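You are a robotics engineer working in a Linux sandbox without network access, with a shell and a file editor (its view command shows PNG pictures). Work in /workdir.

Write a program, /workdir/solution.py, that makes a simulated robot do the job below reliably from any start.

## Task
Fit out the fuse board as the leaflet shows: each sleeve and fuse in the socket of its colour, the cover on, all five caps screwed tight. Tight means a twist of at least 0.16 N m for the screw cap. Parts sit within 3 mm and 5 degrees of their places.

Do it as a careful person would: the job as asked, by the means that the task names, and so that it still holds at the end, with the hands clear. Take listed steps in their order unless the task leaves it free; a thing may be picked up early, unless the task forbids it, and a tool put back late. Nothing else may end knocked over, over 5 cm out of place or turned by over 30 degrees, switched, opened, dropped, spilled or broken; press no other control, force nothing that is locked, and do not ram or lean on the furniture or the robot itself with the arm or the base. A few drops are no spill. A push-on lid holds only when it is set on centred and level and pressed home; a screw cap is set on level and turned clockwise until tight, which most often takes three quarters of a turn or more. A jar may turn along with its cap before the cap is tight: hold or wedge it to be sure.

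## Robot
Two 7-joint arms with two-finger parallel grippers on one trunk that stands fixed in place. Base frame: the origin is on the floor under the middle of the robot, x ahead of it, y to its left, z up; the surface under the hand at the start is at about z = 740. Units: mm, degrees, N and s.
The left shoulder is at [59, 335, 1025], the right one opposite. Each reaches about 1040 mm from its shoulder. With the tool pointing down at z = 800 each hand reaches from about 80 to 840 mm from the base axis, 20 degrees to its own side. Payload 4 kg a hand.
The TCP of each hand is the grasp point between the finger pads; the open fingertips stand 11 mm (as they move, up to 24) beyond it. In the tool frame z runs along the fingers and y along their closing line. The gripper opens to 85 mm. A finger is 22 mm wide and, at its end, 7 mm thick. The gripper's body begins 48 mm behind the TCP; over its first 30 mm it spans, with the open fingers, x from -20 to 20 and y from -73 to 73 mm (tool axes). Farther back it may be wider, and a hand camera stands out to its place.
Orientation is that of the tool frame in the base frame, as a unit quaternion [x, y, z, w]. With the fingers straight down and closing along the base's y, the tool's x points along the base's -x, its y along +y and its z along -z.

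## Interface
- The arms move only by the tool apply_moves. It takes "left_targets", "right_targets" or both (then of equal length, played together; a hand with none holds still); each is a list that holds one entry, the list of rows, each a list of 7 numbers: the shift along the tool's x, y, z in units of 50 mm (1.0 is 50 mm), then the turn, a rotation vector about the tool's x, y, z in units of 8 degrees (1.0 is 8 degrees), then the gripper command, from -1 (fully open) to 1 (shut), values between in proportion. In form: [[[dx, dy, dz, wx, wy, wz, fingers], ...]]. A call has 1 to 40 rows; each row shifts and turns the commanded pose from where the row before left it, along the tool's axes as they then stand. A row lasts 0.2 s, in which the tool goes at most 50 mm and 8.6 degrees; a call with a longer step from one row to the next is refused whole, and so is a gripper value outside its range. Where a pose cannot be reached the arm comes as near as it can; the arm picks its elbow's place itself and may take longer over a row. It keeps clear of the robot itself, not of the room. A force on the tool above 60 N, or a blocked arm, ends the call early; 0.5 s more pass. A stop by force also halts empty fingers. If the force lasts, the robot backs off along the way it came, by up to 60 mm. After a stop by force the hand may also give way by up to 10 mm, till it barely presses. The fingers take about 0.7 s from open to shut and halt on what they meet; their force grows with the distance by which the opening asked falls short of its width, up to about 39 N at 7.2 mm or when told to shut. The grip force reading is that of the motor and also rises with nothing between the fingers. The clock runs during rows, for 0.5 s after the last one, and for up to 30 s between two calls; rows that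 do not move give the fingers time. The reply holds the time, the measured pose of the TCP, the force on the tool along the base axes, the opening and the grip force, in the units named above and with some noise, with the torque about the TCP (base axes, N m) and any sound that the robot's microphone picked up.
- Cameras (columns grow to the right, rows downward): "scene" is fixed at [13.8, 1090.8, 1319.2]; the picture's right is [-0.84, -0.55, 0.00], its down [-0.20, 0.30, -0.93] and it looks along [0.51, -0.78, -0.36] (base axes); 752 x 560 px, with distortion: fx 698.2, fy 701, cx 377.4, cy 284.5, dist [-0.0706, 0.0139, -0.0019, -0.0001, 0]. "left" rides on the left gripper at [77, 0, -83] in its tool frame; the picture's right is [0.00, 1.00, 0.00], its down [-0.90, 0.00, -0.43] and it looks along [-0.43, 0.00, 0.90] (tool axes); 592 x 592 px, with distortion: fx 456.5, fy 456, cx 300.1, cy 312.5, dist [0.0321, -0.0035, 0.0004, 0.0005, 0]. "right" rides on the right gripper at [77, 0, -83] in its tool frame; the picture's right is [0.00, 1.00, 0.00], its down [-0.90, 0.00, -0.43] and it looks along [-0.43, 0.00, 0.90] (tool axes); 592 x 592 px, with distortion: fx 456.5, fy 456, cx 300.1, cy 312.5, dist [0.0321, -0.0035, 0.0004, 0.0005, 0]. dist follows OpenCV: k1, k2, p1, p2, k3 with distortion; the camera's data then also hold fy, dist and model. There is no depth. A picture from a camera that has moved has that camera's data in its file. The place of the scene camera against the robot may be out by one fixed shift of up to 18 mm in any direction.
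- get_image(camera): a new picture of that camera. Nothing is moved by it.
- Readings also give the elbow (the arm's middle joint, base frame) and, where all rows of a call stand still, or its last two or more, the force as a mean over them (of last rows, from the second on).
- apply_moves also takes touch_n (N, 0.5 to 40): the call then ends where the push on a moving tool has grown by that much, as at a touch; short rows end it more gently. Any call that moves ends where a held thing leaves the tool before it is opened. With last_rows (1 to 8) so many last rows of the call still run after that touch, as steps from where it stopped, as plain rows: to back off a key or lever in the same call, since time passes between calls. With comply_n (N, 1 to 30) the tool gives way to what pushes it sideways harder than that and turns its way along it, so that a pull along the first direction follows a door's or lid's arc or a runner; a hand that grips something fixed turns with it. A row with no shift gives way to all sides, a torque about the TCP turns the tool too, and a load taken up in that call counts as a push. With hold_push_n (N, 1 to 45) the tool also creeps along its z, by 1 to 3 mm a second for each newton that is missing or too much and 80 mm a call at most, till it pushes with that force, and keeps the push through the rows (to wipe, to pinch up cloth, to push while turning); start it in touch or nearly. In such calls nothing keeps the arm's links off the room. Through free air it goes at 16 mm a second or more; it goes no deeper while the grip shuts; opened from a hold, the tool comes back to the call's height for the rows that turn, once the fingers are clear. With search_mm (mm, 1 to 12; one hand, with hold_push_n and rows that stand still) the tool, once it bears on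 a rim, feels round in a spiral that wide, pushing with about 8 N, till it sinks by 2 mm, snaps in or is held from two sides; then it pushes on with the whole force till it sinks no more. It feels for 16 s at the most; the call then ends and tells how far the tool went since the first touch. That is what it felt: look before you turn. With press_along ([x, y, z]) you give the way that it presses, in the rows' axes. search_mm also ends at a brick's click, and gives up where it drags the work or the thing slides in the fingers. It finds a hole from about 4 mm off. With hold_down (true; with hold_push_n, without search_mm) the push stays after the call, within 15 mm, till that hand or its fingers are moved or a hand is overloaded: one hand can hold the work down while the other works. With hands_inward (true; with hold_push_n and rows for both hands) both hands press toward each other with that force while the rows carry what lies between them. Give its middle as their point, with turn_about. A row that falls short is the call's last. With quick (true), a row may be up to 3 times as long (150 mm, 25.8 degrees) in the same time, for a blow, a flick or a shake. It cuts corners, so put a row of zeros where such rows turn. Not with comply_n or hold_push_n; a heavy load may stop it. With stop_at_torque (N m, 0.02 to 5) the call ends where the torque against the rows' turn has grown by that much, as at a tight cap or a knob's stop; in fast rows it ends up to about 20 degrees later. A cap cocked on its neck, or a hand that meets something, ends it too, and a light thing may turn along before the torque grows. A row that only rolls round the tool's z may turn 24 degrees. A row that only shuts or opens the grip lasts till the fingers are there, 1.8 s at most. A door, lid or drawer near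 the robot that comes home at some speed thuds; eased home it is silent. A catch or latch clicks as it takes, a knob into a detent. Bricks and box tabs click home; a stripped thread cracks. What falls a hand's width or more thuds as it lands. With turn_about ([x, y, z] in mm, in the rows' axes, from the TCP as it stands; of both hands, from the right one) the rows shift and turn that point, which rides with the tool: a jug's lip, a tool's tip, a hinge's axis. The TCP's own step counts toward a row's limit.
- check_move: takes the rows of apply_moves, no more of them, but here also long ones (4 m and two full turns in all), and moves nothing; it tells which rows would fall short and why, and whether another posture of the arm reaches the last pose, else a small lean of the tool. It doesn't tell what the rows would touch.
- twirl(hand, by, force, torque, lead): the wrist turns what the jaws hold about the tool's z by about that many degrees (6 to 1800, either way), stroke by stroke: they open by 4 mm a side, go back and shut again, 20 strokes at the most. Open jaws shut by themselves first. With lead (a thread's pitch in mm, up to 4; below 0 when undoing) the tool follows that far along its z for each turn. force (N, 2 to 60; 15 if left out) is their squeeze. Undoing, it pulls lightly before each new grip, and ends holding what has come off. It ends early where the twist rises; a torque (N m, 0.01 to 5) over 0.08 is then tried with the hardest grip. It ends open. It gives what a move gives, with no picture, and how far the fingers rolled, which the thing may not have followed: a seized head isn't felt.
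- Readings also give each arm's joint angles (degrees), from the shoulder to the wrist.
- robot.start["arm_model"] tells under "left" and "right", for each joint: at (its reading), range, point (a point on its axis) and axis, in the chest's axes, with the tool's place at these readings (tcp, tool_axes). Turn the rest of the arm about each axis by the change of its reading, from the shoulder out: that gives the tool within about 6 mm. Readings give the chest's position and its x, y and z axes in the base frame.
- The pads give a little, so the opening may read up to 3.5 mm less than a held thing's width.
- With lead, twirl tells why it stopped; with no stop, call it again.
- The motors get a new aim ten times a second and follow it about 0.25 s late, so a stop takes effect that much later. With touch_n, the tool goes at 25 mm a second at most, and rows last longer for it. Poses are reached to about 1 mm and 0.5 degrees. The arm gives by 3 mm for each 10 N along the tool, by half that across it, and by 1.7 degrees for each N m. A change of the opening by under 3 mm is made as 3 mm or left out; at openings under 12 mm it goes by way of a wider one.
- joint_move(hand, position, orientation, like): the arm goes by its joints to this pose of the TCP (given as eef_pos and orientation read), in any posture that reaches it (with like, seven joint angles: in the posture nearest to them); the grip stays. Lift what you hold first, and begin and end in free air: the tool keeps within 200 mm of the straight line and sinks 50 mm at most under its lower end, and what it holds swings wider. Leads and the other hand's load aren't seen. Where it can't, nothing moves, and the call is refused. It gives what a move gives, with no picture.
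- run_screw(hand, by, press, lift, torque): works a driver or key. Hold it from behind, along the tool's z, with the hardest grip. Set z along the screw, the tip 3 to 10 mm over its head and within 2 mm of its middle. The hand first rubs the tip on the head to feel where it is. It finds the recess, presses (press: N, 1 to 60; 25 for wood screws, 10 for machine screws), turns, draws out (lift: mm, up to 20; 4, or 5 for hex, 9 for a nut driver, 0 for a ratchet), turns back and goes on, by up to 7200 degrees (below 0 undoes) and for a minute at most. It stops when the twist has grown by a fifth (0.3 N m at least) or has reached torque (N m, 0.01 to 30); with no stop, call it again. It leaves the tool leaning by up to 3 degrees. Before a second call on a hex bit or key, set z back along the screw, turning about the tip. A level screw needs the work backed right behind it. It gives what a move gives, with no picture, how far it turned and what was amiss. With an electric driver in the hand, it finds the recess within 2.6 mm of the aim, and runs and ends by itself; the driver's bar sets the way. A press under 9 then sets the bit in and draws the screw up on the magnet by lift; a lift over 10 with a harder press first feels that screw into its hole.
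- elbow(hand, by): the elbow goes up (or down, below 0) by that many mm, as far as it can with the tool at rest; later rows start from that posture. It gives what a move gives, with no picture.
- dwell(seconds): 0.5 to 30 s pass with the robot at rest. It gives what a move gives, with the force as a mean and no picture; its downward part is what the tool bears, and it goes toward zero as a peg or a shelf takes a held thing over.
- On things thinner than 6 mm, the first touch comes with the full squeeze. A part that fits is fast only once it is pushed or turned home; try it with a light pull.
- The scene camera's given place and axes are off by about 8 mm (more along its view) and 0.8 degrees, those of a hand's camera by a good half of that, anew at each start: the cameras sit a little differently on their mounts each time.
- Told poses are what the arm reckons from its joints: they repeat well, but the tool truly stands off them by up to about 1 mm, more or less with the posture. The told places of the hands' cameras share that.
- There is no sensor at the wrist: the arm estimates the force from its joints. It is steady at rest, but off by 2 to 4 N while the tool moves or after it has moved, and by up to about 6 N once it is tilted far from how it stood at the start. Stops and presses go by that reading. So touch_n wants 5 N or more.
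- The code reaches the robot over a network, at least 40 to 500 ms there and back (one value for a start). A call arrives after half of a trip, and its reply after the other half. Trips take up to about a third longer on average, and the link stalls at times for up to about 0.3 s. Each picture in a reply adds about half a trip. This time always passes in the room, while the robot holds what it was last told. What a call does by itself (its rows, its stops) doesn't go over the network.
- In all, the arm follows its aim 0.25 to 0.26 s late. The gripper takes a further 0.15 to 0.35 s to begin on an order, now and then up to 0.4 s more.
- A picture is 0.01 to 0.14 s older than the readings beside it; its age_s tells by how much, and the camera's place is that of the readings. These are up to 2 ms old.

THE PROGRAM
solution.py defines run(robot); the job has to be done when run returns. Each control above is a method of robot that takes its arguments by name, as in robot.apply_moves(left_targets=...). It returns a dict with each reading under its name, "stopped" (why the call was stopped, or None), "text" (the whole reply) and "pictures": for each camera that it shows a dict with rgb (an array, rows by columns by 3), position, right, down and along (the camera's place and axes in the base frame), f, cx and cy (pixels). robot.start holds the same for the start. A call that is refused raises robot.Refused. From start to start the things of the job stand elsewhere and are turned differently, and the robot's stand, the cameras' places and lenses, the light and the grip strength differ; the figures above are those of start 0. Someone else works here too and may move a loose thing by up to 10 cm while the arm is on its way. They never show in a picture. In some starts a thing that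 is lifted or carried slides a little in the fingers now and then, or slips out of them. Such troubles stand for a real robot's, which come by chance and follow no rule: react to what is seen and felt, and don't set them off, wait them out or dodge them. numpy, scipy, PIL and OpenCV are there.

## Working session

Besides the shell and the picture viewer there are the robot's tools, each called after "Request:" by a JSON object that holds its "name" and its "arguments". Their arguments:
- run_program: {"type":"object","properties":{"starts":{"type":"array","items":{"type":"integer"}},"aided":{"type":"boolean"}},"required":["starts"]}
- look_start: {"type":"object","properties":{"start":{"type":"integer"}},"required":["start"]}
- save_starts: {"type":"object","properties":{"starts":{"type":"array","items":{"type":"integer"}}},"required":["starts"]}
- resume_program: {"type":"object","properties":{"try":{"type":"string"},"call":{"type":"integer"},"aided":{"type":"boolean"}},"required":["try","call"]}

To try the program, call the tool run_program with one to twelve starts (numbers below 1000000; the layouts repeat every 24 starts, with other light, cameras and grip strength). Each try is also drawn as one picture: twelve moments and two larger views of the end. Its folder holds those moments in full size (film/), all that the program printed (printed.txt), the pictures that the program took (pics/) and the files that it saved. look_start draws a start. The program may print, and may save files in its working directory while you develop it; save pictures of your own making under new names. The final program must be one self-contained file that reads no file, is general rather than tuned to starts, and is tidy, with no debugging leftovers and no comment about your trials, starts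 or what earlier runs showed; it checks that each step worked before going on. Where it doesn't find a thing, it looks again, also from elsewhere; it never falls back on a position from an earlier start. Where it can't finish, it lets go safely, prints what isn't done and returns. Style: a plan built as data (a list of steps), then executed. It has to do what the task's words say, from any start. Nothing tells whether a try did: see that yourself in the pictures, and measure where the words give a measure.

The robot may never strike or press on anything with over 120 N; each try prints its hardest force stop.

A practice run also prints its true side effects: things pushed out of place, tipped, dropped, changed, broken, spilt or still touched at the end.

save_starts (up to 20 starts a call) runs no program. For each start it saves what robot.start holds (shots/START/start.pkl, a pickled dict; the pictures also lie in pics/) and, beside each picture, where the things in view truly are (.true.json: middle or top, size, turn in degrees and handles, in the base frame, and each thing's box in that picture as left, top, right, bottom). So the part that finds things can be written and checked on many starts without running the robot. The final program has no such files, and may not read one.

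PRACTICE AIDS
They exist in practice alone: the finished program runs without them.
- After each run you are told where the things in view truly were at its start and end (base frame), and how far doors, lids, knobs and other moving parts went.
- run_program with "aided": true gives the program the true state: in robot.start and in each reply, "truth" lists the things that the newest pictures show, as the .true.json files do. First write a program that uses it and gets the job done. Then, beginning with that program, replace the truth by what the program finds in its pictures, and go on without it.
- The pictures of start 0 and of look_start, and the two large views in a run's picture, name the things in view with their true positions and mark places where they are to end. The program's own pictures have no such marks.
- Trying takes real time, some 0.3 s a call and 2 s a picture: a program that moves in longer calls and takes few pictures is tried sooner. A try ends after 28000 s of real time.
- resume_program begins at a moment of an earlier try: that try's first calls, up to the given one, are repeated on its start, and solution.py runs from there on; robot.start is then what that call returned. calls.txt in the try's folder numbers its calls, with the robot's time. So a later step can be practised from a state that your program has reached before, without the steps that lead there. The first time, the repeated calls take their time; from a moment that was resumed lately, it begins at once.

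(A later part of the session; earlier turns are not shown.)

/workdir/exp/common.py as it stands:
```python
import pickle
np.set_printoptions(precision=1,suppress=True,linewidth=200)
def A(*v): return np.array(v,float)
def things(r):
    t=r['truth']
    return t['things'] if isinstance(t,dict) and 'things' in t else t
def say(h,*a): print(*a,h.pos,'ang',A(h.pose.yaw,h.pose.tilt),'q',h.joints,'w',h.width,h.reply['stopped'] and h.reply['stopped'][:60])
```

```bash
cd /workdir && cat src/h_job.py; cat exp/log.py exp/slip_sleeve.py dev/build.py
```

```text
# ------------------------------------------------------------------------------- the job

LEAD = 3.6          # of the caps' thread
TORQUE = 0.35       # N m; tight is 0.16, and the rest is a margin
SCREWED = 9.0       # how far a cap goes down from being set on till it is tight
TRIES = 8           # for each step
SURVEY = ((520, 480), (720, 480), (720, 160), (520, 160), (320, 160), (320, 480))
SEATS = {"sleeve": (26.5, 7.6), "cover": (22.2, 2.0), "fuse": (46.0, 3.0), "cap": (61.0, 4.0)}
# For each kind: the height of its middle when seated, and how far above that it may be let go.

PLAN = ([("seat", "sleeve", colour) for colour in COLOURS]
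        + [("seat", "cover", None)]
        + [("seat", "fuse", colour) for colour in COLOURS]
        + [(action, "cap", colour) for colour in COLOURS for action in ("seat", "tighten")])


class Job:
    """Carries out the steps of the plan, one hand at a time."""

    def __init__(self, robot):
        self.hands = [Hand(robot, side) for side in ("left", "right")]
        self.world = None
        self.surveys = 0
        self.part = None        # the part that is being worked on
        self.held = None        # while it is between the fingers: the hand and the hold

    def terrain(self):
        return self.world.terrain(self.part if self.held else None) if self.world else Terrain([])

    def nearest(self, place):
        return min(self.hands, key=lambda hand: norm(place.pos - hand.arm.shoulder))

    def go(self, hand, pose):
        """Bring an empty hand to a pose, with the other one out of its way."""
        terrain = self.terrain()
        for other in self.hands:
            if other is not hand:
                other.park(terrain)
        hand.travel(pose, terrain)

    # ---- looking

    def survey(self):
        """Pictures of the whole table from above, from other places each time."""
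        shift, views = ((0, 0), (-30, -60), (25, -25))[self.surveys % 3], []
        self.surveys += 1
        for hand, (x, y) in itertools.product(self.hands, np.add(SURVEY, shift)):
            hand.opening = OPEN
            self.go(hand, Pose(np.array([x, y * np.sign(hand.arm.shoulder[1]), 1040.0]), 0.0, 25.0))
            views.append(hand.look())
        return views

    def board_views(self, board):
        """Close pictures of the board from three sides, by each hand."""
        middle, views = board.at([-20.0, 0.0, 0.0]), []
        for hand, (roll, height) in itertools.product(self.hands, ((90.0, 150.0), (0.0, 110.0), (-90.0, 150.0))):
            out = hand.arm.outward(middle)
            beyond = max(norm((middle - hand.arm.shoulder)[:2]) - 670.0, 0.0)
            pos = middle - heading(out) * beyond + heading(out + roll) * abs(roll) / 3 + UP * height
            self.go(hand, Pose(pos, out + roll))
            views.append(hand.look())
        return views

    def begin(self):
        """Find the board, match the cameras to it and find the things around it."""
        for hand in self.hands:
            hand.reposture()
            hand.park(self.terrain())
        while self.world is None:
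            try:
                views = self.survey()
                board = find_board(views)
                board = calibrate(self.hands, views + self.board_views(board), board)
                self.world = World(board, views)
                self.world.observe(views)
            except Trouble:
                if self.surveys >= 3:
                    raise
        if self.world.lost():
            self.world.observe(self.survey())

    def search_table(self):
        self.world.observe(self.survey(), fallen=True)

    def look_around(self, hand):
        """Bring the things under a hand up to date, and the whole table if one of them is gone."""
        lost, part, view = self.world.lost(), self.part, hand.look()
        self.world.observe([view])
        if any(thing not in lost for thing in self.world.lost()):
            self.search_table()
        elif part.kind == "sleeve" and abs(part.axis[2]) > 0.99 and view.covers(part.pos, -part.shape.reach):
            part.axis = -UP if part.shape.is_upside_down(part.pos, view) else UP

    def look_at_held(self):
        """See how the part sits between the fingers. Gives whether it has slid."""
        hand, hold = self.held
        seen = hold.with_part_at(hand, *fit_held(self.part.shape, *hold.in_room(hand), hand.look(), hand.rot))
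        slid = norm(seen.pos - hold.pos) > 1.8 or angle_between(seen.axis, hold.axis) > 4.5
        if slid:
            self.held = hand, seen
        return slid

    def inspect(self, place, hand):
        """Look at the part from aslant, if possible with this hand. Gives its offset from the place, or None.

        A part that lies level is looked at along its length and past an end, since its middle tells too little.
        """
        def cost(option):
            looker, pose = option
            return planner.cost(looker, pose) + abs(looker.arm.roll(pose)) / 300.0 + 2.0 * (looker is not hand)

        shape, planner = self.part.shape, Planner(self.world, self.hands, self.part)
        over = place.pos + UP * (60.0 + (shape.solids[0] @ shape.frame(place.axis))[:, 2].max())
        if place.axis[2] > 0.5:
            sights = [(over, yaw) for yaw in YAWS]
        else:
            sights = [(over + (shape.reach + 40.0) * out, bearing(-out) + aside)
                      for out in (place.axis, -place.axis) for aside in (-20.0, 0.0, 20.0)]
        poses = [Pose(sight + 90.0 * heading(yaw), yaw) for sight, yaw in sights]
        for looker, pose in sorted(itertools.product(self.hands, poses), key=cost):
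            if cost((looker, pose)) < np.inf and looker.joints_at(pose, self.terrain(), OPEN) is not None:
                looker.opening = OPEN
                self.go(looker, pose)
                return self.world.offset_from(place, self.part, looker.look())
        raise Trouble(f"no hand can look at the {self.part.kind}")

    # ---- moving a part

    def seat_of(self, kind, colour):
        board, (height, short) = self.world.board, SEATS[kind]
        if kind == "cover":
            return Place(board.at(UP * height), heading(board.yaw + 90.0), short, fixed=True, either_way=True)
        return Place(board.socket(colour, height), UP, short, fixed=True)

    def choose(self, kind, colour, seat):
        """Decide which part to take and how. If none can be taken, it is one that stands in the way."""
        wanted = [thing for thing in self.world.things if thing.suits(kind, colour) and not thing.fitted]
        if all(part.pos is None for part in wanted):
            self.search_table()
        wanted = sorted((part for part in wanted if part.pos is not None),
                        key=lambda part: (part is not self.part, -part.pos[1]))
        for self.part in wanted:
            move = Planner(self.world, self.hands, self.part).next_move(seat)
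            if move:
                return move
        loose = [thing for thing in self.world.things
                 if thing.kind in HANDLING and thing.pos is not None and not thing.fitted]
        for part in wanted:
            for self.part in sorted(loose, key=lambda thing: norm(thing.pos - part.pos))[1:5]:
                if Planner(self.world, self.hands, part, ignoring=self.part).next_move(seat):
                    move = Planner(self.world, self.hands, self.part).move_aside()
                    if move:
                        return move
        for self.part in wanted:
            self.part.pos = None
        raise Trouble(f"the {kind} cannot be reached" if wanted else f"the {kind} is nowhere to be seen")

    def take(self, move):
        """Come down around the part and shut the fingers on it."""
        hand, hold = move.hand, move.hold
        hand.opening = hold.opening
        hand.move(move.pick.moved(UP * HOVER))
        if hand.feel(move.pick, force=9.0, step=5.0):
            raise Trouble(f"the fingers met something on their way to the {self.part.kind}")
        hand.settle(move.pick)
        hand.grip(hold.width - 9.0)
        if abs(hand.width - hold.width + 1.0) > 2.8:
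            raise Trouble(f"the fingers did not get a proper hold of the {self.part.kind}")
        self.held = hand, hold.with_part_at(hand, self.part.pos, self.part.axis)

    def bring(self, places):
        """Hold the part over the first of these places that it can be put at, else over a free one.

        Gives that place and the pose of the hand there.
        """
        hand, planner = self.held[0], Planner(self.world, self.hands, self.part, clearance=-1.5)
        for looks in range(4):
            hold = self.held[1]
            options = ((place, planner.carry(hand, hand.joints, hand.pose, hold, place))
                       for place in places + planner.stages())
            place, pose = next((option for option in options if option[1]), (None, None))
            if pose is None:
                raise Trouble(f"no place was found to put the {self.part.kind}")
            load = planner.load(hold)
            room = planner.terrain.headroom(pose.carries(load[0]), planner.terrain.loose)[0]
            hand.travel(pose.moved(UP * (10.0 - room)), planner.terrain, load)
            if looks == 3 or not self.look_at_held():
                return place, pose

    def lower(self, pose, place):
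        """Let the held part down till it bears. Gives whether it got as low as its place asks."""
        hand, near = self.held[0], pose.moved(UP * 16.0)
        if hand.feel(near, step=5.0):
            return False
        lag = hand.settle(near) * [1.0, 1.0, 0.0]
        touched = hand.feel(pose.moved(lag - UP * (place.short + 2.0)))
        if touched and hand.pos[2] > pose.pos[2] and place.fixed:
            hand.wriggle()
        return hand.pos[2] < pose.pos[2]

    def release(self):
        (hand, hold), self.held = self.held, None
        hand.grip(hold.opening)
        hand.move(hand.pose.moved(UP * HOVER))

    def put(self, wished):
        """Put the held part at the place wished for, else on a free one. Gives where it went."""
        for places in (wished, wished, []):
            place, pose = self.bring(places)
            if self.lower(pose, place) or not place.fixed:
                self.part.pos, self.part.axis, self.part.askew = place.pos, place.axis, False
                self.release()
                return place

    def let_go(self):
        """After a trouble: set down what is held, and lift the hands clear."""
        if self.held and self.held[0].width > self.held[1].width - 4.0:
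            try:
                self.put([])
            except Trouble:
                if self.held:
                    hand, hold = self.held
                    hand.feel(hand.pose.moved(UP * (TABLE + 8.0 - hold.in_room(hand)[0][2])), step=4.0)
        if self.held:
            self.part.pos = None
            self.release()
        for hand in self.hands:
            if hand.pos[2] < CLEAR - 10.0:
                hand.grip(max(hand.opening, hand.width + 7.0))
                with suppress(Trouble):
                    hand.move(hand.pose.at_height(CLEAR))

    # ---- the steps

    def see_seated(self, seat, hand):
        """Note whether the part sits in its seat, rests somewhere on it or is not there."""
        offset = self.inspect(seat, hand)
        self.part.fitted = offset is not None and norm(offset) < 3.4
        self.part.pos, self.part.axis = (None, None) if offset is None else (seat.pos + offset, seat.axis)

    def find_again(self, seat):
        """After a trouble: look for the part in its seat, then all over the table."""
        if self.part.askew:
            self.part.pos, self.part.askew = None, False
        if seat and (self.part.pos is None or norm(self.part.pos - seat.pos) < 1.0):
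            self.see_seated(seat, self.nearest(seat))
        for _ in range(3):
            if self.part.pos is None:
                self.search_table()

    def seat(self, kind, colour):
        """Get a part into its seat and see that it sits there."""
        seat, sighted = self.seat_of(kind, colour), None
        if self.part and not self.part.fitted:
            self.find_again(seat if self.part.suits(kind, colour) else None)
            if self.part.fitted:
                return
        for _ in range(20):
            move = self.choose(kind, colour, seat)
            hand, hover = move.hand, move.pick.moved(UP * HOVER)
            if sighted is not self.part or not hand.is_at(hover, 14.0):
                hand.opening = move.hold.opening
                self.go(hand, hover)
                self.look_around(hand)
                sighted = self.part
                continue
            sighted = None
            self.take(move)
            if self.put([move.place]) is seat:
                self.see_seated(seat, hand)
                if self.part.fitted:
                    return
                raise Trouble(f"the {kind} does not sit in its place")
        raise Trouble(f"the {kind} did not get into its place")

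    def turn_cap(self, hand, by):
        """Take the cap from above and turn it. Gives whether the twist rose to TORQUE."""
        cap, opening = self.part, 2 * CAP.radius + 12.0
        pose = Pose(cap.pos + UP * CAP.length / 2, hand.arm.outward(cap.pos))
        hand.opening = opening
        self.go(hand, pose.moved(UP * HOVER))
        if hand.feel(pose, force=9.0, step=5.0):
            raise Trouble("the fingers met something on their way to the cap")
        hand.settle(pose)
        stopped = hand.twirl(by, TORQUE)
        hand.grip(opening)
        hand.move(hand.pose.moved(UP * HOVER))
        return "torque" in (stopped or "")

    def tighten(self, kind, colour):
        """Screw the cap that was just set on down till it is tight, and see that it is down."""
        if not self.part.fitted:
            self.seat(kind, colour)
        cap, tight = self.part, Place(self.seat_of(kind, colour).pos - UP * SCREWED, UP)
        hand = self.nearest(tight)
        for _ in range(3):
            stiff = self.turn_cap(hand, 1080.0)
            offset = self.inspect(tight, hand)
            if offset is None:
                cap.fitted, cap.pos = False, None
                raise Trouble("the cap is no longer on its socket")
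            cap.pos = tight.pos + UP * offset[2]
            if stiff and offset[2] < 3.5:
                return
            if stiff:
                self.turn_cap(hand, -360.0)
                raise Trouble("the cap jammed before it was down")
        raise Trouble("the cap did not come tight")

    def carry_out(self, action, kind, colour):
        """Do one step of the plan, trying again after each trouble."""
        for tried in range(1, TRIES + 1):
            try:
                if tried > 1:
                    self.let_go()
                return getattr(self, action)(kind, colour)
            except Trouble as trouble:
                if tried == TRIES:
                    raise
                print(f"Trying again: {trouble}.")

    def finish(self):
        self.let_go()
        for hand in sorted(self.hands, key=lambda hand: hand.is_at(hand.arm.home, 10.0)):
            hand.park(self.terrain())


def run(robot):
    job, steps = Job(robot), list(PLAN)
    try:
        job.begin()
        while steps:
            job.carry_out(*steps[0])
            del steps[0]
    except Exception as trouble:        # whatever it is, the hands have to let go safely
        print(f"Stopped: {trouble}.")
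    try:
        job.finish()
    except Trouble as trouble:
        print(f"The hands are not clear: {trouble}.")
    left = ", ".join(" ".join(filter(None, (action, colour, kind))) for action, kind, colour in steps)
    print(f"Not done: {left}." if steps else "The fuse board is fitted out.")
# development logging only: wraps the job's methods and writes log.txt
import time as _time, traceback as _tb, resource as _res
_L=open('log.txt','w',buffering=1); _R={}
NAMES={'green':'six','red':'ten','grey':'sixteen','blue':'twenty','yellow':'twenty-five'}
def log(*a): print('%4d %5.0f'%(_R.get('n',0),_R.get('t',0)),*a,file=_L)
class _Proxy:
    def __init__(s,r):
        s._r=r; s.start=_R['now']=r.start; s.Refused=r.Refused
        if RESUME: s.start=dict(pickle.load(open('/workdir/data/10/start.pkl','rb')),pictures={x:{'position':np.zeros(3)} for x in ('left','right')})
    def __getattr__(s,n):
        f=getattr(s._r,n)
        def g(**k):
            try: r=f(**k)
            except s.Refused as e: log('  STOP refused',n,str(e)[:150],_R.get('q')); raise
            _R['q']={x:r.get(x+'_joint angles') for x in ('left','right')} if 'left_joint angles' in r else _R.get('q')
            _R['n']=_R.get('n',0)+1; _R['t']=r.get('time',_R.get('t',0))
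            if n=='get_image' and 'truth' in r: _R['truth']=things(r)
            if r.get('stopped') and n!='twirl' and not ('touch_n' in k and 'as much as was asked' in r['stopped']): log('  STOP',n,r['stopped'][:170])
            for key in r:
                if 'sound' in key and r[key]: log('  SOUND',str(r[key])[:100])
            if 'search_mm' in k: log('  SEARCH',[l[:200] for l in r['text'].split('\n') if not l.startswith(('left_','right_','chest','time'))])
            if n=='twirl': log('  twirl',[l[:200] for l in r['text'].split('\n') if not l.startswith(('left_','right_','chest','time'))],r[k['hand']+'_eef_pos'])
            return r
        return g
def _truth(part,pos):
    n={'cap':'screw cap','cover':'fuse cover','fuse':NAMES.get(part.colour,'')+' amp fuse','sleeve':'%s gauge sleeve'%part.colour}.get(part.kind)
    T=[t for t in _R.get('truth',[]) if t['name']==n]
    if not T or pos is None: return ''
    t=min(T,key=lambda t:norm(A(*t['centre'])-pos)); return 'err %s tilt %s'%(pos-A(*t['centre']),t['tilt'])
def _wrap(cls,name,after,before=None):
    f=getattr(cls,name)
    def g(s,*a,**k):
        b=before(s,*a) if before else None
        r=f(s,*a,**k); after(s,r,b,*a); return r
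    setattr(cls,name,g)
def _nm(t): return '%s %s'%(t.colour or '',t.kind)
def _obs(s,r,b,views):
    for t,p in zip(s.things,b):
        if p is None and t.pos is not None and any(x is not None for x in b): log('  found',_nm(t),t.pos,t.axis,'ASKEW' if t.askew else '')
        if p is not None and t.pos is None: log('  LOST',_nm(t),p)
        if p is not None and t.pos is not None and norm(p-t.pos)>4: log('  MOVED',_nm(t),p,t.pos)
    if len(views)>1: log('survey; lost:',[_nm(t) for t in s.lost()])
_wrap(World,'observe',_obs,lambda s,v:[t.pos for t in s.things])
_wrap(Job,'take',lambda s,r,b,m:log('take',_nm(s.part),m.hand.side[0],s.part.pos,'yaw %.0f tilt %.0f open %.0f w %.1f'%(m.pick.yaw,m.pick.tilt,m.hold.opening,m.hand.width),'hold',s.held[1].pos,'lag',m.pick.pos-m.hand.pos,b),lambda s,m:_truth(s.part,s.part.pos))
_wrap(Job,'look_at_held',lambda s,r,b:log('  held','SLID' if r else '','d',s.held[1].pos-b.pos,'ang %.1f'%angle_between(s.held[1].axis,b.axis),'same' if s.held[1] is b else '','was',_truth(s.part,b.in_room(s.held[0])[0])),lambda s:s.held[1])
_wrap(Job,'lower',lambda s,r,b,p,pl:log('  lower','ok' if r else 'FAILED','yaw %.0f tilt %.0f'%(p.yaw,p.tilt),'at',p.pos,'off',s.held[0].pos-p.pos,'touch' if s.held[0].reply['stopped'] else '','' if pl.fixed else 'STAGE %s'%pl.axis))
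_wrap(World,'offset_from',lambda s,r,b,place,part,v:log('  height',None if r is None else round(r[2],1),'' if r is None or norm(r[:2])<2 else 'MOVED %s'%r,_truth(part,place.pos)))
_wrap(Job,'let_go',lambda s,r,b:log('let_go'))
_look=Hand.look
def _look2(s):
    v=_look(s); _R['view']=v; v.truth=_R.get('truth'); return v
Hand.look=_look2
def _dump(tag,job_or_world,part,**k):
    v=_R['view']; h=v.hand; W=getattr(job_or_world,'world',job_or_world)
    d={a:getattr(v,a) for a in 'told_pos told_rot focal centre lens fingers size'.split()}
    d.update(png=cv2.imencode('.png',v.raw)[1],mount=h.mount,bias=h.bias,gains=h.gains,pos=h.pos,rot=h.rot,width=h.width,side=h.side,kind=part.kind,colour=part.colour,index=W.things.index(part),
             truth=_R.get('truth'),board=(W.board.x,W.board.y,W.board.yaw),things=[(t.pos,t.axis,t.fitted) for t in W.things],**k)
    pickle.dump(d,open('%s%04d.pkl'%(tag,_R['n']),'wb'))
def _vrec(v):
    h=v.hand; d={a:getattr(v,a) for a in 'told_pos told_rot focal centre lens fingers size'.split()}
    d.update(png=cv2.imencode('.png',v.raw)[1],mount=h.mount,bias=h.bias,gains=h.gains,side=h.side,truth=getattr(v,'truth',None)); return d
def _dump_survey(W,views,*a):
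    if len(views)>1 and any(t.pos is not None for t in W.things):
        pickle.dump(dict(views=[_vrec(v) for v in views],top=W.top,board=(W.board.x,W.board.y,W.board.yaw),things=[(t.pos,t.axis,t.fitted) for t in W.things]),open('survey%04d.pkl'%_R['n'],'wb'))
_wrap(World,'observe',lambda *a:None,_dump_survey)
_lah=Job.look_at_held
def _lah2(s):
    hand,hold=s.held; r=_lah(s)
    _dump('held',s,s.part,hold=(hold.pos,hold.axis,hold.width,hold.opening))
    if TRUST and r and _R.get('truth'):
        e=_truth(s.part,hold.in_room(hand)[0])
        if e and norm(np.array(e[e.index('[')+1:e.index(']')].split(),float))<2.5:
            log('  FALSE SLIDE ignored'); s.held=hand,hold; return False
    return r
Job.look_at_held=_lah2
_wrap(World,'offset_from',lambda s,r,b,place,part,v:_dump('seat',s,part,place=(place.pos,place.axis),result=r))
_la=Job.look_around
def _la2(s,hand):
    known=s.part.pos,s.part.axis; look=hand.look
    def look2():
        del hand.look; v=look(); _dump('hover',s,s.part,place=known); return v
    hand.look=look2; _la(s,hand)
    if s.part.pos is not None and s.part.axis@known[1]<-.5: log('  FLIPPED',_nm(s.part),s.part.axis,_truth(s.part,s.part.pos))
Job.look_around=_la2
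_go=Hand.go
def _go2(s,poses):
    q=s.arm.follow(s.joints,poses); q0=s.joints
    try: return _go(s,poses)
    finally:
        if q is not None and np.abs(q-s.joints).max()>15 and not s.reply['stopped']: log('  JOINTS',s.side,q0,'foreseen',q,'got',s.joints)
Hand.go=_go2
TRUST=False
RESUME=None
_play=Hand.play
def _play2(s,poses,**k):
    r=None
    try:
        r=_play(s,poses,**k); return r
    finally:
        if not r and not k and not s.is_at(poses[-1],4.): log('  OFF',s.side,len(poses),s.pos-poses[-1].pos,turn_vector(s.rot@poses[-1].rot.T),'q',s.joints)
Hand.play=_play2
_HK='opening mount bias gains camera_at aim home_joints'.split()
def _state(s,*a):
    W=s.world
    pickle.dump(dict(hands=[{k:getattr(h,k) for k in _HK} for h in s.hands],board=(W.board.x,W.board.y,W.board.yaw),top=W.top,things=[(t.pos,t.axis,t.fitted) for t in W.things],step=('seat',)+a[:2]),open('state%04d.pkl'%_R['n'],'wb'))
_wrap(Job,'choose',lambda *a:None,_state)
def _resume(s):
    class V:
        def plan_view(s,g,t): return np.ones(g.shape[:2])
    d=_R['state']; s.world=W=World(Board(*d['board']),[V()]); W.top=d['top']
    for t,(p,a,f) in zip(W.things,d['things']): t.pos,t.axis,t.fitted=p,a,f
    if 'part' in d: s.part=W.things[d['part']]
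    for h,x in zip(s.hands,d['hands']): h.__dict__.update(x); h.take(_R['now'])
_co=Job.carry_out
def _co2(s,*a):
    try: return _co(s,*a)
    except Exception: log('Traceback',_tb.format_exc()); raise
Job.carry_out=_co2
_run=run
def run(robot):
    import builtins; _p=builtins.print
    globals()['print']=lambda *a,**k:(_p(*a,**k) if k else (_p(*a),log('>>>',*a)))
    t=_time.time()
    if RESUME:
        _R['state']=d=pickle.load(open(RESUME,'rb')); _R['n']=int(RESUME[-8:-4]); Job.begin=_resume; del PLAN[:PLAN.index(d['step'])]
    try: _run(_Proxy(robot))
    finally: log('cpu %.0f real %.0f mem %d'%(_time.process_time(),_time.time()-t,_res.getrusage(0).ru_maxrss//1024))
exec(open('/workdir/exp/log.py').read())
# experiment: let go of the load in mid-carry, as a slip would
KINDS=('sleeve',); LEFT={'n':5}; _rng={}
PLAN[:]=[s for s in PLAN if s[1] in KINDS]
_bring=Job.bring
def _bring2(s,places):
    _R['job']=s; _R['wished']=places; return _bring(s,places)
Job.bring=_bring2
_travel=Hand.travel
def _travel2(s,goal,terrain,load=()):
    job=_R.get('job')
    if len(load) and job.part.kind in KINDS and LEFT['n'] and _R['wished'] and _R['wished'][0].fixed:
        rng=_rng.setdefault(0,np.random.default_rng(int(abs(job.world.board.x*1e4))%10**6))
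        route=s.arm.route(s.joints,s.pose,goal,terrain,s.width,load)
        if route and 4<len(route[0])<38 and rng.random()<0.6:
            poses=route[0]; far=np.array([norm((p.pos-goal.pos)[:2]) for p in poses]); k=int(rng.integers(3,9) if rng.random()<.6 else rng.integers(3,len(poses))); k=max(min(k,len(poses)-1),2)
            rows=s.rows(poses[:k+1]); shut=s.opening
            for r in rows[k-1:]: r[6]=float(np.clip(1-2*(job.held[1].opening)/OPEN,-1,1))
            rows+=[[0]*6+[rows[-1][6]]]*3
            s.take(s.order('apply_moves',**{s.side+'_targets':[rows]})); s.grip(shut); LEFT['n']-=1
            log('INJECTED slip',_nm(job.part),'row',k,'of',len(poses),'far %.0f'%far[k]); raise Trouble('the held thing left the tool')
    return _travel(s,goal,terrain,load)
Hand.travel=_travel2
import sys,glob
# usage: build.py [exp file] [letters]   -> solution.py
exp=sys.argv[1] if len(sys.argv)>1 and sys.argv[1]!='-' else None
letters=sys.argv[2] if len(sys.argv)>2 else None
t=''.join(open(f).read() for f in sorted(glob.glob('/workdir/src/*.py')) if letters is None or f.split('/')[-1][0] in letters)
if exp: t+='\n'+open('/workdir/exp/common.py').read()+'\n'+open(exp).read()
import os
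if os.environ.get('RESUME'): t=t.replace('RESUME=None','RESUME=%r'%os.path.abspath(os.environ['RESUME']))
open('/workdir/solution.py','w').write(t.rstrip('\n')+'\n'); compile(t,'solution.py','exec'); print('built',t.count('\n'),'lines')
```

```bash
cd /workdir && sed -e "s/KINDS=('sleeve',); LEFT={'n':5}/KINDS=('fuse',); LEFT={'n':5}/" -e "s/PLAN\[:\]=\[s for s in PLAN if s\[1\] in KINDS\]/PLAN[:]=[s for s in PLAN if s[1]!='cap']/" exp/slip_sleeve.py > exp/slip_fuse.py && head -5 exp/slip_fuse.py && python dev/build.py && cp solution.py data/solution_clean_037.py && awk 'length>120{print FILENAME": "FNR": "length}' solution.py; (python -m pyflakes solution.py || python -m pylint --version || python -m flake8 --version) 2>&1 | tail -5
cat > dev/unused.py <<'E'
import ast,re,sys
t=open('/workdir/solution.py').read(); tree=ast.parse(t)
names=set()
for n in ast.walk(tree):
    if isinstance(n,(ast.FunctionDef,ast.ClassDef)): names.add(n.name)
    if isinstance(n,ast.Name) and isinstance(n.ctx,ast.Store): names.add(n.id)
    if isinstance(n,ast.Attribute) and isinstance(n.ctx,ast.Store): names.add(n.attr)
    if isinstance(n,(ast.Import,ast.ImportFrom)): names|={a.asname or a.name for a in n.names}
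    if isinstance(n,ast.arg): names.add(n.arg)
loads=set()
for n in ast.walk(tree):
    if isinstance(n,ast.Name) and isinstance(n.ctx,ast.Load): loads.add(n.id)
    if isinstance(n,ast.Attribute) and isinstance(n.ctx,ast.Load): loads.add(n.attr)
print('never loaded:',sorted(names-loads))
for f in ast.walk(tree):
    if isinstance(f,ast.FunctionDef):
        st={n.id for n in ast.walk(f) if isinstance(n,ast.Name) and isinstance(n.ctx,ast.Store)}|{a.arg for a in f.args.args}
        ld={n.id for n in ast.walk(f) if isinstance(n,ast.Name) and isinstance(n.ctx,ast.Load)}
        u=st-ld-{'_','self'}
        if u: print(f.name,f.lineno,u)
E
python dev/unused.py; python dev/build.py exp/slip_fuse.py
```

```text
exec(open('/workdir/exp/log.py').read())
# experiment: let go of the load in mid-carry, as a slip would
KINDS=('fuse',); LEFT={'n':5}; _rng={}
PLAN[:]=[s for s in PLAN if s[1]!='cap']
_bring=Job.bring
built 1725 lines
python3.13: No module named pyflakes
python3.13: No module named pylint
python3.13: No module named flake8
never loaded: ['_', 'run', 'tighten']
edges 791 {'eye'}
paints 798 {'eye'}
built 1757 lines
```

Request:
{"name": "run_program", "arguments": {"starts": [118,119,120,121,122], "aided": true}}

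```text
start 118: the program ran to its end; ended at 1051 s after 471 calls; force stops 0; side effects: none; picture: runs/038_start118/film.png
truly, at the start (base frame, mm): fuse cover middle [795.0, 59.0, 752.0], turned -85.0 degrees; green gauge sleeve middle [690.0, 482.0, 749.0], turned -63.0 degrees; six amp fuse middle [551.0, 441.0, 765.0], turned 125.0 degrees; red gauge sleeve middle [784.0, 257.0, 749.0], turned -98.0 degrees; ten amp fuse middle [896.0, 436.0, 765.0], turned 25.0 degrees; grey gauge sleeve middle [550.0, 545.0, 749.0], turned -33.0 degrees; sixteen amp fuse middle [502.0, 244.0, 765.0], turned 68.0 degrees; blue gauge sleeve middle [780.0, 631.0, 749.0], turned -48.0 degrees; twenty amp fuse middle [633.0, 496.0, 765.0], turned -172.0 degrees; yellow gauge sleeve middle [577.0, 341.0, 749.0], turned -45.0 degrees; twenty-five amp fuse middle [718.0, 190.0, 765.0], turned 132.0 degrees; screw cap middle [489.0, 143.0, 757.0], turned -72.0 degrees; screw cap middle [705.0, -197.0, 757.0], turned -98.0 degrees; screw cap middle [634.0, -180.0, 757.0], turned 34.0 degrees; screw cap middle [525.0, -86.0, 757.0], turned 173.0 degrees; screw cap middle [778.0, -314.0, 757.0], turned 163.0 degrees
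truly, at the end (base frame, mm): fuse cover middle [649.0, 120.0, 762.0], turned -90.0 degrees; six amp fuse middle [649.0, 239.0, 786.0], turned -115.0 degrees; ten amp fuse middle [649.0, 180.0, 786.0], turned 25.0 degrees; grey gauge sleeve middle [647.0, 121.0, 766.0], turned -37.0 degrees; sixteen amp fuse middle [648.0, 120.0, 786.0], turned 68.0 degrees; blue gauge sleeve middle [648.0, 60.0, 766.0], turned -45.0 degrees; twenty amp fuse middle [649.0, 59.0, 786.0], turned -74.0 degrees; yellow gauge sleeve middle [648.0, 0.0, 766.0], turned -40.0 degrees; twenty-five amp fuse middle [648.0, 1.0, 786.0], turned 132.0 degrees; screw cap middle [489.0, 143.0, 757.0], turned -72.0 degrees; screw cap middle [705.0, -197.0, 757.0], turned -98.0 degrees; screw cap middle [634.0, -180.0, 757.0], turned 34.0 degrees; screw cap middle [525.0, -86.0, 757.0], turned 173.0 degrees; screw cap middle [778.0, -314.0, 757.0], turned 163.0 degrees; fuse holder middle [760.0, 435.0, 751.0], turned -90.0 degrees
Trying again: the held thing left the tool.
Trying again: the held thing left the tool.
Trying again: the held thing left the tool.
Trying again: the held thing left the tool.
Trying again: the held thing left the tool.
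The fuse board is fitted out.

start 119: the program ran to its end; ended at 1088 s after 455 calls; force stops 0; side effects: none; picture: runs/038_start119/film.png
truly, at the start (base frame, mm): fuse cover middle [708.0, 12.0, 752.0], turned -89.0 degrees; green gauge sleeve middle [772.0, -28.0, 749.0], turned 7.0 degrees; six amp fuse middle [476.0, 128.0, 765.0], turned -172.0 degrees; red gauge sleeve middle [651.0, 229.0, 749.0], turned -26.0 degrees; ten amp fuse middle [613.0, 505.0, 765.0], turned -98.0 degrees; grey gauge sleeve middle [432.0, 251.0, 749.0], turned 31.0 degrees; sixteen amp fuse middle [488.0, 453.0, 765.0], turned 173.0 degrees; blue gauge sleeve middle [649.0, 379.0, 749.0], turned 117.0 degrees; twenty amp fuse middle [777.0, 176.0, 765.0], turned -103.0 degrees; yellow gauge sleeve middle [600.0, 246.0, 749.0], turned 8.0 degrees; twenty-five amp fuse middle [387.0, 274.0, 765.0], turned -130.0 degrees; screw cap middle [367.0, -205.0, 757.0], turned -165.0 degrees; screw cap middle [434.0, -25.0, 757.0], turned -91.0 degrees; screw cap middle [741.0, -388.0, 757.0], turned -99.0 degrees; screw cap middle [456.0, -153.0, 757.0], turned -36.0 degrees; screw cap middle [770.0, -290.0, 757.0], turned -40.0 degrees
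truly, at the end (base frame, mm): fuse cover middle [599.0, 19.0, 762.0], turned -90.0 degrees; green gauge sleeve middle [598.0, 139.0, 766.0], turned 0.0 degrees; six amp fuse middle [598.0, 139.0, 786.0], turned -78.0 degrees; red gauge sleeve middle [598.0, 80.0, 766.0], turned -30.0 degrees; ten amp fuse middle [598.0, 80.0, 786.0], turned -98.0 degrees; grey gauge sleeve middle [598.0, 19.0, 766.0], turned 34.0 degrees; sixteen amp fuse middle [598.0, 19.0, 786.0], turned 173.0 degrees; blue gauge sleeve middle [597.0, -40.0, 766.0], turned 113.0 degrees; twenty amp fuse middle [597.0, -40.0, 786.0], turned 47.0 degrees; yellow gauge sleeve middle [598.0, -100.0, 766.0], turned 5.0 degrees; twenty-five amp fuse middle [598.0, -100.0, 786.0], turned -130.0 degrees; screw cap middle [367.0, -205.0, 757.0], turned -165.0 degrees; screw cap middle [434.0, -25.0, 757.0], turned -91.0 degrees; screw cap middle [741.0, -388.0, 757.0], turned -99.0 degrees; screw cap middle [456.0, -153.0, 757.0], turned -36.0 degrees; screw cap middle [770.0, -290.0, 757.0], turned -40.0 degrees
Trying again: the held thing left the tool.
Trying again: the held thing left the tool.
Trying again: the held thing left the tool.
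Trying again: the held thing left the tool.
Trying again: the held thing left the tool.
The fuse board is fitted out.

start 120: the program ran to its end; ended at 902 s after 371 calls; force stops 0; side effects: none; picture: runs/038_start120/film.png
truly, at the start (base frame, mm): fuse cover middle [759.0, -223.0, 752.0], turned -89.0 degrees; green gauge sleeve middle [481.0, -51.0, 749.0], turned 137.0 degrees; six amp fuse middle [771.0, 126.0, 765.0], turned 173.0 degrees; red gauge sleeve middle [574.0, 411.0, 749.0], turned -102.0 degrees; ten amp fuse middle [515.0, 66.0, 765.0], turned -32.0 degrees; grey gauge sleeve middle [681.0, 154.0, 749.0], turned 119.0 degrees; sixteen amp fuse middle [772.0, -35.0, 765.0], turned 137.0 degrees; blue gauge sleeve middle [690.0, 270.0, 749.0], turned -72.0 degrees; twenty amp fuse middle [443.0, 80.0, 765.0], turned -103.0 degrees; yellow gauge sleeve middle [898.0, 311.0, 749.0], turned 99.0 degrees; twenty-five amp fuse middle [618.0, 286.0, 765.0], turned -104.0 degrees; screw cap middle [567.0, -400.0, 757.0], turned -168.0 degrees; screw cap middle [450.0, -233.0, 757.0], turned 156.0 degrees; screw cap middle [636.0, -310.0, 757.0], turned -111.0 degrees; screw cap middle [575.0, -214.0, 757.0], turned -71.0 degrees; screw cap middle [757.0, -502.0, 757.0], turned -119.0 degrees
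truly, at the end (base frame, mm): fuse cover middle [648.0, -30.0, 762.0], turned -90.0 degrees; green gauge sleeve middle [648.0, 91.0, 766.0], turned 142.0 degrees; six amp fuse middle [648.0, 90.0, 786.0], turned 173.0 degrees; red gauge sleeve middle [648.0, 30.0, 766.0], turned -106.0 degrees; ten amp fuse middle [647.0, 30.0, 786.0], turned -32.0 degrees; grey gauge sleeve middle [648.0, -29.0, 766.0], turned 124.0 degrees; sixteen amp fuse middle [648.0, -29.0, 786.0], turned 137.0 degrees; blue gauge sleeve middle [647.0, -90.0, 766.0], turned -74.0 degrees; twenty amp fuse middle [647.0, -91.0, 786.0], turned -23.0 degrees; yellow gauge sleeve middle [647.0, -150.0, 766.0], turned 106.0 degrees; twenty-five amp fuse middle [647.0, -150.0, 786.0], turned -149.0 degrees; screw cap middle [567.0, -400.0, 757.0], turned -168.0 degrees; screw cap middle [450.0, -233.0, 757.0], turned 156.0 degrees; screw cap middle [636.0, -310.0, 757.0], turned -111.0 degrees; screw cap middle [575.0, -214.0, 757.0], turned -71.0 degrees; screw cap middle [757.0, -502.0, 757.0], turned -119.0 degrees
Trying again: the fingers did not get a proper hold of the sleeve.
Trying again: the held thing left the tool.
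The fuse board is fitted out.

start 121: the program ran to its end; ended at 1153 s after 499 calls; force stops 0; side effects: none; picture: runs/038_start121/film.png
truly, at the start (base frame, mm): fuse cover middle [690.0, 50.0, 752.0], turned -90.0 degrees; green gauge sleeve middle [547.0, 597.0, 749.0], turned 26.0 degrees; six amp fuse middle [766.0, 355.0, 765.0], turned -60.0 degrees; red gauge sleeve middle [559.0, 454.0, 749.0], turned -174.0 degrees; ten amp fuse middle [635.0, 344.0, 765.0], turned -142.0 degrees; grey gauge sleeve middle [607.0, 293.0, 749.0], turned 36.0 degrees; sixteen amp fuse middle [733.0, 601.0, 765.0], turned -161.0 degrees; blue gauge sleeve middle [460.0, 384.0, 749.0], turned 78.0 degrees; twenty amp fuse middle [444.0, 299.0, 765.0], turned -38.0 degrees; yellow gauge sleeve middle [636.0, 460.0, 749.0], turned 73.0 degrees; twenty-five amp fuse middle [503.0, 399.0, 765.0], turned -125.0 degrees; screw cap middle [628.0, -180.0, 757.0], turned 150.0 degrees; screw cap middle [824.0, -162.0, 757.0], turned 129.0 degrees; screw cap middle [421.0, -198.0, 757.0], turned -146.0 degrees; screw cap middle [485.0, -203.0, 757.0], turned -49.0 degrees; screw cap middle [785.0, -14.0, 757.0], turned 28.0 degrees
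truly, at the end (base frame, mm): fuse cover middle [598.0, 70.0, 762.0], turned -90.0 degrees; green gauge sleeve middle [598.0, 190.0, 766.0], turned 29.0 degrees; six amp fuse middle [599.0, 191.0, 786.0], turned -60.0 degrees; red gauge sleeve middle [598.0, 131.0, 766.0], turned 179.0 degrees; ten amp fuse middle [598.0, 131.0, 786.0], turned 76.0 degrees; grey gauge sleeve middle [598.0, 70.0, 766.0], turned 34.0 degrees; sixteen amp fuse middle [598.0, 71.0, 786.0], turned -105.0 degrees; blue gauge sleeve middle [598.0, 10.0, 766.0], turned 64.0 degrees; twenty amp fuse middle [598.0, 9.0, 786.0], turned -114.0 degrees; yellow gauge sleeve middle [598.0, -50.0, 766.0], turned 72.0 degrees; twenty-five amp fuse middle [598.0, -49.0, 786.0], turned 140.0 degrees; screw cap middle [628.0, -180.0, 757.0], turned 150.0 degrees; screw cap middle [824.0, -162.0, 757.0], turned 129.0 degrees; screw cap middle [421.0, -198.0, 757.0], turned -146.0 degrees; screw cap middle [485.0, -203.0, 757.0], turned -49.0 degrees; screw cap middle [785.0, -14.0, 757.0], turned 28.0 degrees
Trying again: the held thing left the tool.
Trying again: the held thing left the tool.
Trying again: the held thing left the tool.
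Trying again: the held thing left the tool.
Trying again: the held thing left the tool.
The fuse board is fitted out.

start 122: the program ran to its end; ended at 1243 s after 502 calls; force stops 0; side effects: none; picture: runs/038_start122/film.png
truly, at the start (base frame, mm): fuse cover middle [388.0, -154.0, 752.0], turned 97.0 degrees; green gauge sleeve middle [655.0, 327.0, 749.0], turned 24.0 degrees; six amp fuse middle [603.0, 341.0, 765.0], turned 91.0 degrees; red gauge sleeve middle [787.0, 23.0, 749.0], turned -5.0 degrees; ten amp fuse middle [632.0, 180.0, 765.0], turned 3.0 degrees; grey gauge sleeve middle [553.0, 251.0, 749.0], turned -20.0 degrees; sixteen amp fuse middle [708.0, -136.0, 765.0], turned 50.0 degrees; blue gauge sleeve middle [569.0, 142.0, 749.0], turned 136.0 degrees; twenty amp fuse middle [808.0, 177.0, 765.0], turned -175.0 degrees; yellow gauge sleeve middle [590.0, 451.0, 749.0], turned -132.0 degrees; twenty-five amp fuse middle [794.0, 339.0, 750.0], turned 88.0 degrees; screw cap middle [763.0, -251.0, 757.0], turned 26.0 degrees; screw cap middle [725.0, -443.0, 757.0], turned -41.0 degrees; screw cap middle [783.0, -338.0, 757.0], turned 141.0 degrees; screw cap middle [514.0, -332.0, 757.0], turned -44.0 degrees; screw cap middle [733.0, -76.0, 757.0], turned -72.0 degrees
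truly, at the end (base frame, mm): fuse cover middle [599.0, -79.0, 762.0], turned 90.0 degrees; red gauge sleeve middle [598.0, -20.0, 766.0], turned -69.0 degrees; ten amp fuse middle [598.0, -20.0, 786.0], turned 97.0 degrees; grey gauge sleeve middle [598.0, -79.0, 766.0], turned -22.0 degrees; sixteen amp fuse middle [598.0, -79.0, 786.0], turned 50.0 degrees; blue gauge sleeve middle [599.0, -140.0, 766.0], turned 141.0 degrees; twenty amp fuse middle [598.0, -140.0, 786.0], turned 179.0 degrees; yellow gauge sleeve middle [599.0, -199.0, 766.0], turned -146.0 degrees; twenty-five amp fuse middle [599.0, -199.0, 786.0], turned 103.0 degrees; screw cap middle [763.0, -251.0, 757.0], turned 26.0 degrees; screw cap middle [725.0, -443.0, 757.0], turned -41.0 degrees; screw cap middle [783.0, -338.0, 757.0], turned 141.0 degrees; screw cap middle [514.0, -332.0, 757.0], turned -44.0 degrees
Trying again: the held thing left the tool.
Trying again: the held thing left the tool.
Trying again: the held thing left the tool.
Trying again: the held thing left the tool.
Trying again: the held thing left the tool.
The fuse board is fitted out.
```

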